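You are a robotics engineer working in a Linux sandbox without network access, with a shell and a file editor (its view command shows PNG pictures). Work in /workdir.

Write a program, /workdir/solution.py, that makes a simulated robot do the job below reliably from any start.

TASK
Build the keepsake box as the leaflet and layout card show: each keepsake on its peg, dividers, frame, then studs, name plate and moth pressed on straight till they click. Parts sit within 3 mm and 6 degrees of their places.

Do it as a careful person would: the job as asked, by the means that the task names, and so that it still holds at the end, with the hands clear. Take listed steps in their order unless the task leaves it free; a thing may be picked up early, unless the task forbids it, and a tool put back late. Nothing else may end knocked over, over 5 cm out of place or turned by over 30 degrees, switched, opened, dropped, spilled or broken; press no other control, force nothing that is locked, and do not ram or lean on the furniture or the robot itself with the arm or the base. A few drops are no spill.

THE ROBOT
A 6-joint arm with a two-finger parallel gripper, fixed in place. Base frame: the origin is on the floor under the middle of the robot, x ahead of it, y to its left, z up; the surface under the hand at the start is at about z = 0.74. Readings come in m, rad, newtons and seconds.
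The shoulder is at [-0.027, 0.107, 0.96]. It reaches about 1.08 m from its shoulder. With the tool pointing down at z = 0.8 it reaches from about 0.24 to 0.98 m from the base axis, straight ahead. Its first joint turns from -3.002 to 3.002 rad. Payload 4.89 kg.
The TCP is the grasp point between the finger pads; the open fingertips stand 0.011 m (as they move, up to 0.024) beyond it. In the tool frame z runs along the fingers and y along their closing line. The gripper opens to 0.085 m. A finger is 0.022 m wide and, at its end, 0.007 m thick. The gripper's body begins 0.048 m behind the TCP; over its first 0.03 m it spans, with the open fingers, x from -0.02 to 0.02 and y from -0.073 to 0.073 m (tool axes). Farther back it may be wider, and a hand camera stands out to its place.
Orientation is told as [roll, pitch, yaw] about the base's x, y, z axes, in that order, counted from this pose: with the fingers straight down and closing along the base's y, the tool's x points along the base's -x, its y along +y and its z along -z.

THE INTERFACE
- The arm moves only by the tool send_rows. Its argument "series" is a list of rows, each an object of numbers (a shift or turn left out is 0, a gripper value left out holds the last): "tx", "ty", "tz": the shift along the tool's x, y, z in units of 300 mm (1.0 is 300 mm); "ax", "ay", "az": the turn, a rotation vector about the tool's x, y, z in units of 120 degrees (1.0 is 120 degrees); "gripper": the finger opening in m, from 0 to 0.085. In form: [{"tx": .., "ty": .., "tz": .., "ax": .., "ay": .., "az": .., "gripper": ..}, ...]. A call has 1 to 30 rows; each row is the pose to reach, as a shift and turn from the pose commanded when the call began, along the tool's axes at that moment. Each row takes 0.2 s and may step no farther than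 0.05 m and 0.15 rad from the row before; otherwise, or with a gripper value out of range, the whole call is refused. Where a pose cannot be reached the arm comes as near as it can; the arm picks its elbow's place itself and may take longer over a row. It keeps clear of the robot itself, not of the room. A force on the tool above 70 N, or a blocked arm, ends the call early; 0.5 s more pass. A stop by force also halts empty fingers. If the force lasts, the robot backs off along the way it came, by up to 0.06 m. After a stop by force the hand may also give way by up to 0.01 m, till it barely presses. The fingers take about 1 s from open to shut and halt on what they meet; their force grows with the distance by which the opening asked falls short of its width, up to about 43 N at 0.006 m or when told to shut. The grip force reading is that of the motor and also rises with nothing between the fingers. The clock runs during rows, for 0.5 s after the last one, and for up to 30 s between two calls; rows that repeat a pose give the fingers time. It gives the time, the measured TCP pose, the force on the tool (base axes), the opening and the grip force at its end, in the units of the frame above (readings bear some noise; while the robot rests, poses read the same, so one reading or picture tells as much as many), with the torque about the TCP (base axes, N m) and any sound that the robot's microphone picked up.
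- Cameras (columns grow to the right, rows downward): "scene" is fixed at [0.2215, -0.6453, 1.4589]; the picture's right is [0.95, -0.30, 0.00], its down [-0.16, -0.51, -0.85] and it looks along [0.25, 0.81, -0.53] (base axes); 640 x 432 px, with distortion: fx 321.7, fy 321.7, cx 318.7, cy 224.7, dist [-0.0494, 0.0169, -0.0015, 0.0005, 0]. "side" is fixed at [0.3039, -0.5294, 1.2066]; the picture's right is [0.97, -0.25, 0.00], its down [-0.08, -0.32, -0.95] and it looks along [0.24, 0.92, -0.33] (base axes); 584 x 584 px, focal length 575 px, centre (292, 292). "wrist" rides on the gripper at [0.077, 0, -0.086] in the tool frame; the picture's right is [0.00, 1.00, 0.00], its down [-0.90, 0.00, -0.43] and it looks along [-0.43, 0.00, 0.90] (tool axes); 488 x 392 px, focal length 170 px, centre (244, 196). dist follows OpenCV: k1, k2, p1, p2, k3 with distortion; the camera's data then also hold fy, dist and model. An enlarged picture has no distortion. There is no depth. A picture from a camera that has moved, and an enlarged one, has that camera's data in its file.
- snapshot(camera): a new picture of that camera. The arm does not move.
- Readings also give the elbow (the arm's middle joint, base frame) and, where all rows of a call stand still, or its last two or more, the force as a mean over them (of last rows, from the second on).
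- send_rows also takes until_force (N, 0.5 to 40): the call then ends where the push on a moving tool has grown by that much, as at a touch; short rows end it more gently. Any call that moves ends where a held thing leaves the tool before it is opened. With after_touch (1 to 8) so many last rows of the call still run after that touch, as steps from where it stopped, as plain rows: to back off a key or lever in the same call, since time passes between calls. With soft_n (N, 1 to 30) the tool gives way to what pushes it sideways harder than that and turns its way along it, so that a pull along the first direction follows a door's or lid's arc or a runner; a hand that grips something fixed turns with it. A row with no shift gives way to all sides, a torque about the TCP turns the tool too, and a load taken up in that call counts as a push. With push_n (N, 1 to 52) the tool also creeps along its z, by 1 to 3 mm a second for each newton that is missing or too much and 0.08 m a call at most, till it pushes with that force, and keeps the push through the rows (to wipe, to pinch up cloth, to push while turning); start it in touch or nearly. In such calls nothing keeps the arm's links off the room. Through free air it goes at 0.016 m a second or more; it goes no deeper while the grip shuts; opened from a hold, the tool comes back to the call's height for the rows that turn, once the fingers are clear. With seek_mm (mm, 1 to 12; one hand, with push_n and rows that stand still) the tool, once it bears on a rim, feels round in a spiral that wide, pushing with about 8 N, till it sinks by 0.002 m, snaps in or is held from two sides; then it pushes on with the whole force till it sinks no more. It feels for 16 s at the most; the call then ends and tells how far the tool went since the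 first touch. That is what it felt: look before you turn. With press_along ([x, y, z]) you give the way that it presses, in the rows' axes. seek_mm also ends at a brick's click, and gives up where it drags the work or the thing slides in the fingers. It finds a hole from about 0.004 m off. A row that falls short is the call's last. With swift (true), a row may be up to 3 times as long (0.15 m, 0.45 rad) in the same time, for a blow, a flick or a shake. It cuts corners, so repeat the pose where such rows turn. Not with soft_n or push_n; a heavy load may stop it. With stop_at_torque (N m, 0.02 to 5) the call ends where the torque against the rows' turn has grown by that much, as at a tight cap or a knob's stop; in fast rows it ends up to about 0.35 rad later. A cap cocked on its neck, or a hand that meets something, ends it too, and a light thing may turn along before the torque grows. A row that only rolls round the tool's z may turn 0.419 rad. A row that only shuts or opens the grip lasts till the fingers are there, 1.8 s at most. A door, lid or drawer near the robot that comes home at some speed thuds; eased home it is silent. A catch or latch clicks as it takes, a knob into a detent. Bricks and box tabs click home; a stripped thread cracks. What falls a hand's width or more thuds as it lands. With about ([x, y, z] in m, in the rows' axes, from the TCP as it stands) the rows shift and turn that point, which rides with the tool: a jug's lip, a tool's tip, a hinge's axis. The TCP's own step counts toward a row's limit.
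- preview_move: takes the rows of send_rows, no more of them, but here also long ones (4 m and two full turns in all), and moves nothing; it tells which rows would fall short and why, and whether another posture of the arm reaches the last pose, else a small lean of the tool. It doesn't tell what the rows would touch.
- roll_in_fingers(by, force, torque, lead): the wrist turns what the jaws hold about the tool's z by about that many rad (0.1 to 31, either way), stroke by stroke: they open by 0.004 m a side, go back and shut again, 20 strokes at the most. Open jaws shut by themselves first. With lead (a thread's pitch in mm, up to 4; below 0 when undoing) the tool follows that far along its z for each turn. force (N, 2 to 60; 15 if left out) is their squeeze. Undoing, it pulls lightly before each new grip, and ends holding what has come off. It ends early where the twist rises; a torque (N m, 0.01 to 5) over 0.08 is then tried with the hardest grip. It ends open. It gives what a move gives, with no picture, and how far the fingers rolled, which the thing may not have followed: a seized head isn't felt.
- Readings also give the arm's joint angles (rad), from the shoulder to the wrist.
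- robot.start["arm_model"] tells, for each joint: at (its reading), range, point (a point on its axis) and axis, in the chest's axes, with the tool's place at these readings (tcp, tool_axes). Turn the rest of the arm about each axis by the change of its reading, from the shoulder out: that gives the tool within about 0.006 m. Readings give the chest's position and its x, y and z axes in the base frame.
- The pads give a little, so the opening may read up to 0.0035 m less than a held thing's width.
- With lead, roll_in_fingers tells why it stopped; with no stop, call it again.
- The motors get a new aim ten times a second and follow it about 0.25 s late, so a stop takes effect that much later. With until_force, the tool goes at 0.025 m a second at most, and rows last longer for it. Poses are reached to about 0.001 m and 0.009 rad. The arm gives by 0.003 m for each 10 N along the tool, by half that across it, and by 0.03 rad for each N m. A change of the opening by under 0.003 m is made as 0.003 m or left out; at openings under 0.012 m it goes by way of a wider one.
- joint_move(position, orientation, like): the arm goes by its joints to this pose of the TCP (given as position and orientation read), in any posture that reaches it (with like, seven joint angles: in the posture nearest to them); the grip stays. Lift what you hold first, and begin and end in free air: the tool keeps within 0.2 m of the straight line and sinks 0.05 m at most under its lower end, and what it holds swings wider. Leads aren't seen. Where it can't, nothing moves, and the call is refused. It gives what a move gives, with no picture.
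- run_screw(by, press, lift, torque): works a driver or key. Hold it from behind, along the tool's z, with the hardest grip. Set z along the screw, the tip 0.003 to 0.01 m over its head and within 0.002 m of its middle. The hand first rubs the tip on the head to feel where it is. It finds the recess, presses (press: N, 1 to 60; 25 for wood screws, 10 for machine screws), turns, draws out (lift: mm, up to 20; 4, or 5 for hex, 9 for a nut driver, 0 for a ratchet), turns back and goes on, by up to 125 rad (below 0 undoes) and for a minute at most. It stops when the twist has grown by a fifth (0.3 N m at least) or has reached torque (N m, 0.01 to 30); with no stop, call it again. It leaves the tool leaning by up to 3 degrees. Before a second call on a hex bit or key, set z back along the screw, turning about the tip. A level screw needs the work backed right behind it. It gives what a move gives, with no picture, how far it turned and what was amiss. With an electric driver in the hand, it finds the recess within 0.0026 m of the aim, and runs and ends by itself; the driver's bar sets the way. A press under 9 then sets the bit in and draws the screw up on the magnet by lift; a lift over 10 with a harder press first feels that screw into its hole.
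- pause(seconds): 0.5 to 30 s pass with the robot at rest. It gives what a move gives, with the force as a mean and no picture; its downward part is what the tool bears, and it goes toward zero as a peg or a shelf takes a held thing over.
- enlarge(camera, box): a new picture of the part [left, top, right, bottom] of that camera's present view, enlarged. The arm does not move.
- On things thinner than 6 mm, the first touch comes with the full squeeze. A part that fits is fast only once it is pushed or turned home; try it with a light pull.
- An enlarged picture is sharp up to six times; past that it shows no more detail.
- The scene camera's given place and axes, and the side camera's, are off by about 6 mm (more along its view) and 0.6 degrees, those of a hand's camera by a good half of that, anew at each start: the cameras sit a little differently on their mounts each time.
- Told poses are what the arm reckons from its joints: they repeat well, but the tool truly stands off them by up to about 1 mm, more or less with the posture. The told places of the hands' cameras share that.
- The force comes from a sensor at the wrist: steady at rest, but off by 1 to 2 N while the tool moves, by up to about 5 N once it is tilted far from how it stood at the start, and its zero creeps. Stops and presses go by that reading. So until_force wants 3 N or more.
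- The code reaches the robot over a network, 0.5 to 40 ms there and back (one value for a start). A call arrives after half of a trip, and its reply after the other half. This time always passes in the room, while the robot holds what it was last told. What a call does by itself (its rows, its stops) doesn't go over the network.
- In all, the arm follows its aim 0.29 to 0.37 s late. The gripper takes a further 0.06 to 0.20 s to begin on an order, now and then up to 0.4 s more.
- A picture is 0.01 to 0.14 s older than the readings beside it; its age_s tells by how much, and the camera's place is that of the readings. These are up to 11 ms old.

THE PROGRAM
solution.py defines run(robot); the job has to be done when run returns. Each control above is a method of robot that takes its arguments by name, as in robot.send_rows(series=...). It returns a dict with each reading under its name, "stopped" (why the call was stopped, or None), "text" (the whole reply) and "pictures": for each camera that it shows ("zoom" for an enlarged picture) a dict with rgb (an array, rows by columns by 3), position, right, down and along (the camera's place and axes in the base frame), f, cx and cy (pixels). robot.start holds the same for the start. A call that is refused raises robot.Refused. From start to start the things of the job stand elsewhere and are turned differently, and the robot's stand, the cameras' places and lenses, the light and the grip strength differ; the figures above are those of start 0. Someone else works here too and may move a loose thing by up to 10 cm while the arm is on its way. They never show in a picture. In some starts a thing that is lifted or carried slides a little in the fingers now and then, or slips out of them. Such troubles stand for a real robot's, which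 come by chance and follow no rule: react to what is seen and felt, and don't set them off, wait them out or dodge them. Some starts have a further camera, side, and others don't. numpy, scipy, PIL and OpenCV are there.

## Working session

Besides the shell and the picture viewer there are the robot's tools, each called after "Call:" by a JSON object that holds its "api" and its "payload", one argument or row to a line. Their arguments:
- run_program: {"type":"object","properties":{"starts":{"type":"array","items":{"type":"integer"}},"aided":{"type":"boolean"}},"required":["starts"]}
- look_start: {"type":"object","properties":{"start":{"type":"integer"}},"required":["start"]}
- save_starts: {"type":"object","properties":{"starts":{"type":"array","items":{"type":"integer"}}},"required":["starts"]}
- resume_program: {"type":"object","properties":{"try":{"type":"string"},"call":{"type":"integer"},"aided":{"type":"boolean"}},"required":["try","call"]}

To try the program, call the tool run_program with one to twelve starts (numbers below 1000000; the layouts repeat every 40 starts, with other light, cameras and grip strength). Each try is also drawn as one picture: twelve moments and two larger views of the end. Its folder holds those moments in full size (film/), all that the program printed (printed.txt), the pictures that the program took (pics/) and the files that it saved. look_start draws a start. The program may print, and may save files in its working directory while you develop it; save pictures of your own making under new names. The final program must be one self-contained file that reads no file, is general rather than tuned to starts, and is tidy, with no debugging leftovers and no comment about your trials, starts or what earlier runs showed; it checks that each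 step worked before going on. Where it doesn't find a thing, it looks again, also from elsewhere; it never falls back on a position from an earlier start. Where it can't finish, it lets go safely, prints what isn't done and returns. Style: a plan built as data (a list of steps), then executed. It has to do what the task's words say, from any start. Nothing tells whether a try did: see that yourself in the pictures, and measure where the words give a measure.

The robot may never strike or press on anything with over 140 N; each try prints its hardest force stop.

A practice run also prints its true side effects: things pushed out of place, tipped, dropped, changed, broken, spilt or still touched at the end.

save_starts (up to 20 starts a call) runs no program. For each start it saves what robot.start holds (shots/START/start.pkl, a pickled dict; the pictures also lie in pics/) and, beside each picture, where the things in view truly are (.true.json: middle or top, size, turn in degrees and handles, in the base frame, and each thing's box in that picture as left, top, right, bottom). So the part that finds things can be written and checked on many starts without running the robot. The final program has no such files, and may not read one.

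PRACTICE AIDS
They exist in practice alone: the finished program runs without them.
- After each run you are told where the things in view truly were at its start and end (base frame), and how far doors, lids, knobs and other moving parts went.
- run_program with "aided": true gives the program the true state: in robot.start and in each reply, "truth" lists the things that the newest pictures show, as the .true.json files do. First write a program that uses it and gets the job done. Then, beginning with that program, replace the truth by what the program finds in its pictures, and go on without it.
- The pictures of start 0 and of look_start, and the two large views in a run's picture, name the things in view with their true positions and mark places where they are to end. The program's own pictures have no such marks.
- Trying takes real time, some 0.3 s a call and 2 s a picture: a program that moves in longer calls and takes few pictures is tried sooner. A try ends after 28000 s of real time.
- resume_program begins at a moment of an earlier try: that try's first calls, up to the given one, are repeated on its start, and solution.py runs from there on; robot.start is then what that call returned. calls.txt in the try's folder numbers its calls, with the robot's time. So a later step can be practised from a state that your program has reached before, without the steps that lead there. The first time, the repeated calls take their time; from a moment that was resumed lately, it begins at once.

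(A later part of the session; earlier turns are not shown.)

View /workdir/pics/m.png

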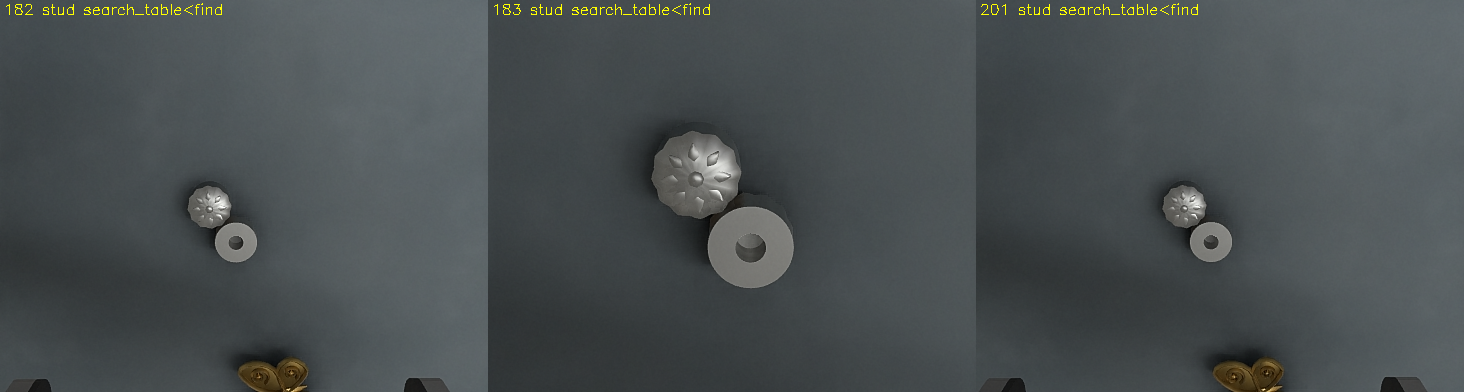

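```bash
cd /workdir; ls; ls dev; wc -l dev/p*.py
```

```text
__pycache__
dev
pics
runs
shots
solution.py
start0
a_grasp.py
a_ident.py
a_model.py
a_model2.py
a_rack.py
a_survey.py
a_sv.py
base0.py
build.sh
g1.py
g2.py
g3.py
g4.py
g5.py
g6.py
lg.sh
lib.py
mont.py
p1_core.py
p2_box.py
p3_table.py
p4_kinds.py
p5_bench.py
p6_look.py
p7_handle.py
p8_build.py
shim.py
show.py
t_goon.py
t_look.py
t_survey.py
t_x.py
v.py
v0.py
x0.npy
x1.npy
  408 dev/p1_core.py
  230 dev/p2_box.py
  124 dev/p3_table.py
  178 dev/p4_kinds.py
  106 dev/p5_bench.py
  189 dev/p6_look.py
  121 dev/p7_handle.py
  201 dev/p8_build.py
 1557 total
```

```bash
cd /workdir; cat dev/p1_core.py
```

```text
"""Builds the keepsake box with the hand's camera and the wrist's force sensor.

Lengths are in mm and angles in rad. The box's axes: x along its length, y from its
label toward the leaflet, z up from the middle of its underside.
"""
from dataclasses import dataclass, field
from functools import lru_cache
from itertools import permutations, product

import cv2
import numpy as np
from scipy.spatial.transform import Rotation

X, Y, Z = np.eye(3)
DEG = np.pi / 180


class Trouble(Exception):
    """A step did not go as it should; it can be tried again."""


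class Stuck(Exception):
    """A step cannot be done."""


# ---------------------------------------------------------------- geometry

def turn(vector):
    return Rotation.from_rotvec(vector).as_matrix()


def rotvec(matrix):
    return Rotation.from_matrix(matrix).as_rotvec()


def wrap(angle, period=2 * np.pi):
    return (angle + period / 2) % period - period / 2


def unit(v):
    return v / np.maximum(np.linalg.norm(v, axis=-1, keepdims=True), 1e-9)


def level(angle):
    """The level direction at this bearing."""
    return np.array([np.cos(angle), np.sin(angle), 0.0])


def bearing(v):
    return np.arctan2(v[1], v[0])


def apart(a, b):
    """The distance between two points, seen from above."""
    return np.hypot(a[0] - b[0], a[1] - b[1])


class Pose:
    """A place p and axes R. `a @ b` chains poses or maps points."""

    def __init__(self, p=(0, 0, 0), R=None):
        self.p = np.array(p, float)
        self.R = np.eye(3) if R is None else R

    def __matmul__(self, other):
        if isinstance(other, Pose):
            return Pose(self @ other.p, self.R @ other.R)
        return np.asarray(other, float) @ self.R.T + self.p

    def __add__(self, shift):
        return Pose(self.p + shift, self.R)

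    def inv(self):
        return Pose(-self.R.T @ self.p, self.R.T)

    def at_height(self, z):
        return Pose((self.p[0], self.p[1], z), self.R)

    @property
    def yaw(self):
        return bearing(self.R[:, 0])


def flat(p, yaw=0.0):
    return Pose(p, turn(yaw * Z))


@dataclass
class Block:
    """A cuboid whose upright edges may be rounded."""
    pose: Pose
    half: np.ndarray
    radius: float = 0.0

    def moved(self, pose):
        return Block(pose @ self.pose, self.half, self.radius)

    def corners(self):
        return self.pose @ (np.array(list(product((-1, 1), repeat=3))) * self.half)

    def skin(self, pitch):
        """Points all over its surface."""
        ticks = [np.linspace(-1, 1, int(np.ceil(2 * h / pitch)) + 1) for h in self.half]
        grid = np.stack(np.meshgrid(*ticks), -1).reshape(-1, 3)
        points = grid[np.abs(grid).max(1) > 0.999] * self.half
        if self.radius:
            core = np.clip(points[:, :2], self.radius - self.half[:2], self.half[:2] - self.radius)
            over = points[:, :2] - core
            length = np.maximum(np.linalg.norm(over, axis=1, keepdims=True), self.radius)
            points[:, :2] = core + over * self.radius / length
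        return self.pose @ points

    def distance(self, points):
        """How far the points are outside it (below 0 inside)."""
        q = np.abs((points - self.pose.p) @ self.pose.R) - self.half
        side = outside(q[..., 0] + self.radius, q[..., 1] + self.radius) - self.radius
        return outside(side, q[..., 2])


def outside(a, b):
    return np.hypot(np.maximum(a, 0), np.maximum(b, 0)) + np.minimum(np.maximum(a, b), 0)


def block(xs, ys, zs, radius=0.0):
    spans = np.array([xs, ys, zs], float)
    return Block(Pose(spans.mean(1)), np.ptp(spans, axis=1) / 2, radius)


def post(x, y, radius, zs):
    return block((x - radius, x + radius), (y - radius, y + radius), zs, radius)


# ---------------------------------------------------------------- the arm and its hand

DOWN = np.diag([-1.0, 1.0, -1.0])
SHOULDER = np.array([60.0, 0.0, 960.0])
ARM_LENGTH, ARM_OFFSET, WRIST_OFFSET, HAND_LENGTH = 812.0, 134.0, 100.0, 242.0
ROLL_LIMIT = 2.95
CAMERA = Pose((77, 0, -87), np.array([[0, 1, 0], [-0.9027, 0, -0.4303], [-0.4303, 0, 0.9027]]).T)
WIDEST = 85.0


def tool_axes(yaw, lean=0.0, side=0.0):
    """The tool's axes; a lean swings the fingertips away from the camera's side."""
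    return Rotation.from_euler("xyz", (side, -lean, yaw)).as_matrix() @ DOWN


def wrist_joints(pose):
    """The middles of the wrist's three joints at this tool pose, from the hand back."""
    last = pose.p - HAND_LENGTH * pose.R[:, 2]
    swing = bearing(last - SHOULDER) - np.arcsin(min(1.0, ARM_OFFSET / apart(last, SHOULDER)))
    left = level(swing + np.pi / 2)
    middle = last + WRIST_OFFSET * unit(np.cross(left, pose.R[:, 2]))
    return np.array([last, middle, middle - ARM_OFFSET * left])


def posture(pose):
    """The arm's bearing, its stretch and the wrist's roll at this tool pose."""
    last, middle, first = wrist_joints(pose)
    link = middle - last
    return (bearing(middle - first) - np.pi / 2, np.linalg.norm(first - SHOULDER),
            np.arctan2(-link @ pose.R[:, 1], link @ pose.R[:, 0]))


def reachable(pose):
    _, stretch, roll = posture(pose)
    return 250 < stretch < ARM_LENGTH and abs(roll) < ROLL_LIMIT


def within_reach(pose):
    """The pose, drawn toward the robot as far as it has to be."""
    for _ in range(4):
        pose += -max(0.0, posture(pose)[1] - ARM_LENGTH) * level(bearing(pose.p - SHOULDER))
    return pose


def tip_length(gap):
    """How far the fingertips stand beyond the tool point."""
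    return np.interp(gap, (0, 24, 40, 62, 85), (23.5, 23.5, 22.2, 17.8, 10.4))


def finger_blocks(gap):
    tip, inner = tip_length(gap), gap / 2
    blocks = []
    for s in (-1, 1):
        blocks += [block((-11, 11), (s * inner, s * (inner + 7.5)), (tip - 38, tip)),
                   block((-11, 11), (s * inner, s * (inner + 13.5)), (tip - 38, tip - 6)),
                   block((-19, 19), (s * inner, s * (inner + 16)), (tip - 56, tip - 38)),
                   block((-14, 14), (s * inner, s * (inner + 34)), (tip - 56, tip - 43)),
                   block((-20, 20), (s * 8, s * (inner / 2 + 44)), (-60, tip - 56))]
    return blocks


BODY_BLOCKS = [block((-20, 20), (-72, 72), (-100, -48)),
               post(0, 0, 39, (-280, -100)),
               block((-56, -30), (-22, 22), (-124, -83)),
               Block(CAMERA @ Pose((0, 0, -14)), np.array([15.0, 14.0, 13.0]))]


def path(start, goal, step):
    """Poses from start to goal; they stay within the reach of the arm and of its wrist."""
    angles = []
    for pose in (start, goal):
        side, pitch, yaw = Rotation.from_matrix(pose.R @ DOWN).as_euler("xyz")
        swing = posture(pose)[0]
        angles.append(np.array([swing + wrap(yaw - swing), -pitch, side]))
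    change = angles[1] - angles[0]
    count = max(1, int(np.ceil(max(np.linalg.norm(goal.p - start.p) / step, np.abs(change).sum() / 0.14))))
    while True:
        poses = [within_reach(Pose(start.p + (goal.p - start.p) * t, tool_axes(*(angles[0] + change * t))))
                 for t in np.arange(1, count + 1) / count]
        if all(np.linalg.norm(b.p - a.p) < 48 for a, b in zip([start] + poses, poses)):
            return poses
        count += 1


class Hand:
    """Moves the tool to poses in the base frame and keeps the latest readings."""

    def __init__(self, robot):
        self.robot, self.clicks = robot, 0
        self.read(robot.start)
        self.aim = self.pose

    def read(self, reply):
        self.pose = Pose(1000 * np.array(reply["position"]),
                         Rotation.from_euler("xyz", reply["orientation"]).as_matrix() @ DOWN)
        self.gap = 1000 * reply["finger_gap"]
        self.force = np.array(reply["ft_force"])
        self.clicks += "snap" in reply["text"] or "click" in reply["text"]
        self.stopped = reply["stopped"]

    def send(self, poses, gap=None, **options):
        """Runs through the poses; False if the robot stopped on the way."""
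        for first in range(0, len(poses), 20):
            part = poses[first:first + 20]
            rows = []
            for pose in part:
                step = self.aim.inv() @ pose
                values = np.r_[step.p / 300, rotvec(step.R) / (120 * DEG)]
                rows.append(dict(zip(("tx", "ty", "tz", "ax", "ay", "az"), map(float, values))))
                if gap is not None:
                    rows[-1]["gripper"] = float(gap) / 1000
            self.read(self.robot.send_rows(series=rows, **options))
            miss = part[-1].inv() @ self.pose
            if not self.stopped and (np.linalg.norm(miss.p) > 6 + 0.4 * np.linalg.norm(self.force)
                                     or np.linalg.norm(rotvec(miss.R)) > 0.1):
                self.stopped = "the arm fell short"
            self.aim = self.pose if self.stopped else part[-1]
            if self.stopped:
                return False
        return True

    def move(self, *goals, step=40, gap=None):
        poses = [self.aim]
        for goal in goals:
            poses += path(poses[-1], goal, step)
        if not self.send(poses[1:] + poses[-1:], gap):
            raise Trouble("a move was stopped: " + self.stopped)

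    def settle(self, goal):
        """Goes to the goal exactly. The arm ignores very small steps, so it comes from aside."""
        for _ in range(3):
            aside = Pose(goal.p + 3 * Z, turn(0.025 * Z) @ goal.R)
            self.move(aside, aside, goal)
            self.aim = self.pose
            miss = goal.inv() @ self.pose
            if np.linalg.norm(miss.p) < 0.5 and np.linalg.norm(rotvec(miss.R)) < 0.004:
                break

    def feel(self, goal, force, step=5):
        """Goes slowly toward the goal; True if it met this force before it got there."""
        if self.send(path(self.aim, goal, step), until_force=force):
            return False
        if "force" not in self.stopped:
            raise Trouble("a move was stopped: " + self.stopped)
        return True

    def ease(self):
        """Takes the pressure off whatever the tool bears on."""
        if np.linalg.norm(self.aim.p - self.pose.p) > 1:
            self.move(self.pose)

    def grip(self, gap):
        self.send([self.aim], gap)


# ---------------------------------------------------------------- the hand's camera

PICTURE = np.array([488.0, 392.0])
FOCAL = 169.5


class View:
    """One picture with the place it was taken from."""

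    def __init__(self, picture, hand, eye):
        self.eye, self.tool, self.gap = eye, hand.pose, hand.gap
        axes = np.array([picture["right"], picture["down"], picture["along"]]).T
        self.told = Pose(1000 * np.array(picture["position"]), turn(rotvec(axes)))
        self.f = picture["f"]
        self.centre = np.array([picture["cx"], picture["cy"]]) - 0.5
        self.rgb = picture["rgb"]
        self.smooth = cv2.GaussianBlur(self.rgb.astype(np.float32), (0, 0), 0.8)
        self.open = np.ones(self.rgb.shape[:2], np.uint8)
        for part in finger_blocks(hand.gap) + BODY_BLOCKS[:1]:
            self.cover(Block(self.tool @ part.pose, part.half + 1.0).corners())

    @property
    def pose(self):
        return self.told @ self.eye.error

    def cover(self, corners):
        """Marks what lies behind this convex body as hidden."""
        hull = cv2.convexHull(np.clip(self.project(corners), -3e4, 3e4).astype(np.int32))
        cv2.fillConvexPoly(self.open, hull, 0)

    def project(self, points):
        pose = self.pose
        q = (np.asarray(points) - pose.p) @ pose.R
        return self.centre + self.f * q[..., :2] / np.maximum(q[..., 2:], 1.0)

    def scale(self, point):
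        """Pixels to a mm at this point."""
        pose = self.pose
        return self.f / max((point - pose.p) @ pose.R[:, 2], 1.0)

    def sample(self, uv, image=None):
        uv = np.asarray(uv, np.float32)
        grid = uv.reshape(-1, uv.shape[-2], 2)
        values = cv2.remap(self.smooth if image is None else image, grid, None, cv2.INTER_LINEAR)
        return values.reshape(uv.shape[:-1] + values.shape[2:])

    def sees(self, uv):
        return self.sample(uv, self.open) > 0

    def edges(self, uv, normals, reach, key=None):
        """The strongest edge along each normal within reach. With a key, the colour
        weighted by it has to fall along the normal."""
        steps = np.linspace(-1, 1, 2 * int(min(reach, 15) * 2 + 2) + 1) * (reach + 1)
        line = uv[:, None] + steps[:, None] * normals[:, None]
        along = normals[:, None, ::-1] * (1, -1)
        colours = sum(self.sample(line + k * along) for k in (-1.2, 0, 1.2)) / 3
        fall = (colours[:, :-2] - colours[:, 2:]) / (steps[2] - steps[0])
        strength = np.linalg.norm(fall, axis=2) if key is None else fall @ unit(np.array(key, float))
        steps = steps[1:-1]
        best = 1 + np.argmax((strength * np.exp(-0.5 * (steps / reach) ** 2))[:, 1:-1], 1)
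        a, b, c = (strength[np.arange(len(uv)), best + k] for k in (-1, 0, 1))
        peak = np.clip(0.5 * (a - c) / np.minimum(a - 2 * b + c, -1e-6), -1, 1)
        offset = steps[best] + peak * (steps[1] - steps[0])
        seen = self.sees(line).all(1)
        return uv + offset[:, None] * normals, seen, seen & (b > 2.5) & (b >= a) & (b >= c)


@dataclass
class Sheet:
    """A level grid of square cells around a pose, to see pictures from above."""
    pose: Pose
    size: tuple
    cell: float

    def point(self, column, row):
        shape = np.array(self.size) // self.cell
        x, y = (column - (shape[0] - 1) / 2) * self.cell, (row - (shape[1] - 1) / 2) * self.cell
        return self.pose @ np.stack([x, y, np.zeros_like(x)], -1)

    def points(self):
        return self.point(*np.meshgrid(*(np.arange(s // self.cell) for s in self.size)))

    def value(self, image, point):
        """What an image on this grid holds at the point; 0 beyond the grid."""
        column, row = ((self.pose.inv() @ point)[:2] + np.array(self.size) / 2) // self.cell
        return image[int(row), int(column)] if 0 <= row < image.shape[0] and 0 <= column < image.shape[1] else 0

    def draw(self, view):
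        """The view's colours on the grid, and which cells it shows."""
        uv = view.project(self.points())
        return view.sample(uv), view.sample(uv, cv2.erode(view.open, np.ones((3, 3)), borderValue=0)) > 0


class Eye:
    """The hand's camera; `error` is how it truly sits, counted from how it is told."""

    def __init__(self, robot, hand):
        self.robot, self.hand = robot, hand
        self.error = Pose()

    def wide(self):
        return View(self.robot.snapshot(camera="wrist")["pictures"]["wrist"], self.hand, self)

    def close(self, points):
        """An enlarged picture that takes in these points."""
        q = (self.hand.pose @ CAMERA @ self.error).inv() @ np.array(points)
        uv = np.clip(PICTURE / 2 + FOCAL * q[:, :2] / np.maximum(q[:, 2:], 1.0), 0, PICTURE)
        half = PICTURE / 2 * np.clip((np.ptp(uv, axis=0) / PICTURE).max(), 1 / 6, 0.98)
        middle = np.clip((uv.min(0) + uv.max(0)) / 2, half, PICTURE - half)
        box = [float(v) for v in np.r_[middle - half, middle + half]]
        return View(self.robot.enlarge(camera="wrist", box=box)["pictures"]["zoom"], self.hand, self)

    def near(self, point, radius):
        return self.close(point + radius * np.r_[np.eye(3)[:2], -np.eye(3)[:2]])


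def camera_at(point, axes):
    """The tool pose with these axes that puts the camera at this point."""
    return Pose(point - axes @ CAMERA.p, axes)
```

```bash
cd /workdir; cat dev/p2_box.py
```

```text
# ---------------------------------------------------------------- fitting shapes to pictures

class Wire:
    """Straight edges of a thing, each as (from, to, outward direction)."""

    def __init__(self, lines, key=None, pitch=4.0):
        self.key = key
        rows = []
        for a, b, out in lines:
            a, b = np.array(a, float), np.array(b, float)
            count = max(3, int(np.linalg.norm(b - a) / pitch))
            rows += [(a + (b - a) * t, unit(b - a), out) for t in (np.arange(count) + 0.5) / count]
        self.points, self.tangents, self.outward = np.array(rows, float).transpose(1, 0, 2)

    def outline(self, view, pose):
        """Points on its edges, and their outward normals in the picture."""
        uv = view.project(pose @ self.points)
        along = unit(view.project(pose @ (self.points + 0.1 * self.tangents)) - uv)
        normals = along[:, ::-1] * (1, -1)
        outward = view.project(pose @ (self.points + 0.1 * self.outward)) - uv
        return self.points, normals * np.sign((normals * outward).sum(1, keepdims=True))


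class Body:
    """A thing made of convex pieces, each given by its corners."""

    def __init__(self, pieces, key=None, pitch=1.0, above=-1.0):
        self.pieces, self.key, self.pitch, self.above = [np.array(p, float) for p in pieces], key, pitch, above
        self.points = np.vstack(self.pieces)

    def hulls(self, view, pose):
        for piece in self.pieces:
            uv = np.clip(view.project(pose @ piece), -3e3, 3e3).astype(np.float32)
            ring = cv2.convexHull(uv, returnPoints=False)[:, 0]
            yield piece[ring], uv[ring]

    def mask(self, view, pose):
        mask = np.zeros(view.open.shape, np.uint8)
        for _, uv in self.hulls(view, pose):
            cv2.fillConvexPoly(mask, np.round(uv * 8).astype(np.int32), 1, shift=3)
        return mask

    def outline(self, view, pose):
        """Points on its silhouette, and their outward normals in the picture."""
        points, normals = [], []
        for corners, uv in self.hulls(view, pose):
            sides = np.roll(uv, -1, 0) - uv
            run = np.r_[0, np.cumsum(np.linalg.norm(sides, axis=1))]
            at = np.arange(0, run[-1], self.pitch * view.scale(pose.p))
            i = np.searchsorted(run, at, "right") - 1
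            t = ((at - run[i]) / (run[i + 1] - run[i]))[:, None]
            points.append(corners[i] * (1 - t) + np.roll(corners, -1, 0)[i] * t)
            normals.append(unit(sides[i])[:, ::-1] * (1, -1))
        points, normals = np.vstack(points), np.vstack(normals)
        outer = view.sample(view.project(pose @ points) + 1.6 * normals, self.mask(view, pose)) == 0
        outer &= points[:, 2] > self.above
        return points[outer], normals[outer]


def rectangle(hx, hy, z, sign=1, trim=0.0):
    """A level rectangle's sides; with sign -1 the thing lies outside it."""
    return ([((trim - hx, s * hy, z), (hx - trim, s * hy, z), sign * s * Y) for s in (-1, 1)] +
            [((s * hx, trim - hy, z), (s * hx, hy - trim, z), sign * s * X) for s in (-1, 1)])


def prism(plan, zs):
    return [(x, y, z) for x, y in plan for z in zs]


def lathe(profile, lobes=0.0, **options):
    """A round body from its (radius, height) pairs; six lobes may stand out by a share of the radius."""
    rings = [[r * (1 + lobes * (z > 0) * np.cos(6 * a)) * level(a) + z * Z for a in np.arange(48) * np.pi / 24]
             for r, z in profile]
    return Body([np.vstack(pair) for pair in zip(rings, rings[1:])], **options)


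def nudged(pose, change):
    """The pose shifted by change[:3] and turned about itself by change[3:] in hundredths."""
    return Pose(pose.p + change[:3], turn(change[3:] / 100) @ pose.R)


class Match:
    """The edges that one view shows near a shape's outline."""

    def __init__(self, view, shape, pose, reach):
        points, normals = shape.outline(view, pose)
        self.view, self.scale = view, view.scale(pose.p)
        edges, seen, good = view.edges(view.project(pose @ points), normals,
                                       max(reach * self.scale, 1.5), shape.key)
        self.points, self.normals, self.edges = points[good], normals[good], edges[good]
        self.seen = seen.sum()

    def misses(self, pose):
        """How far the edges lie outside the outline, in mm."""
        return ((self.edges - self.view.project(pose @ self.points)) * self.normals).sum(1) / self.scale


def solve(misses, count, scale):
    """Gauss-Newton steps from zero in which misses well over the scale count little."""
    x = np.zeros(count)
    base = misses(x)
    slopes = np.array([misses(0.01 * e) - base for e in np.eye(count)]).T / 0.01
    for soft in (4, 2, 1, 1, 1):
        weighted = slopes.T / (1 + (base / (soft * scale)) ** 2)
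        x -= np.linalg.solve(weighted @ slopes + 0.02 * np.eye(count), weighted @ base + 0.02 * x)
        base = misses(x)
    return x


def fit(views, shape, pose, freedom, reaches):
    """Lays the shape's outline on the edges in the views. `freedom` holds the changes
    allowed, one a row. Gives the pose and the share of the visible outline that fits."""
    for reach in reaches:
        matches = [Match(view, shape, pose, reach) for view in views]
        if sum(len(m.points) for m in matches) < 8:
            return pose, 0.0
        change = solve(lambda x: np.concatenate([m.misses(nudged(pose, x @ freedom)) for m in matches]),
                       len(freedom), reach / 5)
        pose = nudged(pose, change @ freedom)
    close = sum((np.abs(m.misses(pose)) < max(0.5, 0.7 / m.scale)).sum() for m in matches)
    return pose, close / sum(m.seen for m in matches)


def best_fit(views, shape, poses, freedom, reaches):
    return max((fit(views, shape, pose, freedom, reaches) for pose in poses), key=lambda found: found[1])


def fine_fit(view, shape, pose, freedom, spread=2):
    """Fits from several starts along the line of sight, where inner edges could mislead."""
    ahead = level(bearing(pose.p - view.pose.p))
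    return best_fit([view], shape, [pose + k * ahead for k in sorted(range(-spread, spread + 1), key=abs)],
                    freedom, (1.2, 0.7, 0.7))


def around(pose, step):
    return [pose + pose.R @ (x, y, 0) for x, y in product((0, -step, step), repeat=2)]


FREE = np.eye(6)
SLIDE, SLIDE_AND_TURN, STAY_LEVEL = FREE[:2], FREE[[0, 1, 5]], FREE[[0, 1, 2, 5]]


def spot(sheet, feature, pattern, reach, yaws):
    """Where on the sheet the feature looks most like pattern(x, y), which is nan where
    it does not matter. Gives that pose and the likeness."""
    n = int(reach / sheet.cell)
    x, y = np.meshgrid(*[np.arange(-n, n + 1) * sheet.cell] * 2)
    feature = cv2.copyMakeBorder(feature.astype(np.float32), n, n, n, n, cv2.BORDER_REPLICATE)
    best = (sheet.pose, -1.0)
    for yaw in yaws:
        wanted = pattern(x * np.cos(yaw) + y * np.sin(yaw), y * np.cos(yaw) - x * np.sin(yaw))
        known = np.isfinite(wanted).astype(np.float32)
        wanted = np.nan_to_num(wanted - np.nanmean(wanted)).astype(np.float32)
        total, square, common = (cv2.matchTemplate(a, b, cv2.TM_CCORR)
                                 for a, b in ((feature, known), (feature ** 2, known), (feature, wanted)))
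        spread = np.maximum(square - total ** 2 / known.sum(), 0) + 0.05 * feature.var() * known.sum()
        _, score, _, (column, row) = cv2.minMaxLoc(common / np.sqrt(spread * (wanted ** 2).sum()))
        if score > best[1]:
            best = (flat(sheet.point(np.array(column), np.array(row)), sheet.pose.yaw + yaw), score)
    return best


# ---------------------------------------------------------------- the box

TABLE = 740.0
FLOOR, RIM, PEG_TOP, FRAME_TOP, PIN_TOP = 6.0, 37.5, 14.5, 49.5, 57.5
BOX_RIM = Wire(rectangle(111, 91, RIM, trim=4) + rectangle(95, 75, RIM, sign=-1, trim=4), key=(0, 0, 1))
BOX_CORNERS = block((-124, 124), (-104, 104), (RIM, RIM)).corners()
PINS = list(product((-100, 0, 100), (-80, 80)))
PEGS = list(product((-64, 0, 64), (-51, 0, 51)))
BOX_WALLS = ([block((-111, 111), (s * 75, s * 91), (0, RIM)) for s in (-1, 1)] +
             [block((s * 95, s * 111), (-91, 91), (0, RIM)) for s in (-1, 1)])
BOX_BLOCKS = (BOX_WALLS + [block((-111, 111), (-91, 91), (0, FLOOR))] +
              [block((-61, 61), (s * 91, s * 105), (0, 9)) for s in (-1, 1)] +
              [block((s * 111, s * 125), (-41, 41), (0, 9)) for s in (-1, 1)] +
              [post(x, y, 2.5, (RIM, PIN_TOP)) for x, y in PINS] +
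              [post(x, y, 2.5, (FLOOR, PEG_TOP)) for x, y in PEGS])
PEG = lathe([(2.5, -8.5), (2.5, -1.5), (1.5, 0)], key=(0, 0, -1), pitch=0.4, above=-7)
PIN = lathe([(2.5, -8.5), (2.5, -1.5), (1.5, 0)], key=(1, 0, -1), pitch=0.4, above=-6)
HIGH = 410.0


def rim_pattern(x, y):
    out = np.maximum(np.abs(x) - 111, np.abs(y) - 91)
    return np.where(out < 25, np.interp(out, (-22, -14, -2, 2), (0.6, 1, 1, 0)), np.nan)


def spot_box(view):
    """The best match for the box's white rim in a view, and the likeness."""
    sheet = Sheet(Pose((*view.pose.p[:2], TABLE + RIM)), (1000, 1000), 4.0)
    colours, shown = sheet.draw(view)
    pale = np.sqrt(colours.min(2))
    rim, score = spot(sheet, np.where(shown, pale, np.median(pale[shown])), rim_pattern, 170,
                      np.arange(0, 180, 3) * DEG)
    return rim.at_height(TABLE), score


def find_box(hand, eye):
    """Looks down from high up, farther and farther to the sides, till it sees the box."""
    start = bearing(hand.pose.p)
    hand.move(hand.pose.at_height(max(hand.pose.p[2], TABLE + HIGH + CAMERA.p[2])))
    for radius, swing in product((600, 480), (0, -25, 25, -50, 50, -75, 75)):
        way = start + swing * DEG
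        hand.move(camera_at(radius * level(way) + (TABLE + HIGH) * Z, tool_axes(way)))
        box, score = spot_box(eye.wide())
        if score > 0.5:
            box, share = best_fit([eye.close(box @ BOX_CORNERS)], BOX_RIM, around(box, 6), STAY_LEVEL, (7, 4, 2))
            if share > 0.6:
                return flat((*box.p[:2], TABLE), box.yaw + np.pi * (box.R[:, 1] @ box.p < 0))
    raise Trouble("the box was not found")


def calibrate(eye, views, box):
    """Finds how the camera sits, and the box's exact pose, from several views of the rim."""
    seen_at = [best_fit([view], BOX_RIM, around(box, 8), STAY_LEVEL, (7, 4, 2))[0] for view in views]
    for reach in (2.5, 1.5, 1.0):
        matches = [Match(view, BOX_RIM, pose, reach) for view, pose in zip(views, seen_at)]
        error = eye.error

        def misses(x):
            eye.error = nudged(error, x[:6])
            trial = nudged(box, x[6:10] @ STAY_LEVEL)
            return np.concatenate([m.misses(trial) - x[10] for m in matches])

        x = solve(misses, 11, reach ** 2 / 5)
        eye.error, box = nudged(error, x[:6]), nudged(box, x[6:10] @ STAY_LEVEL)
        seen_at = [box] * len(views)
    return box
```

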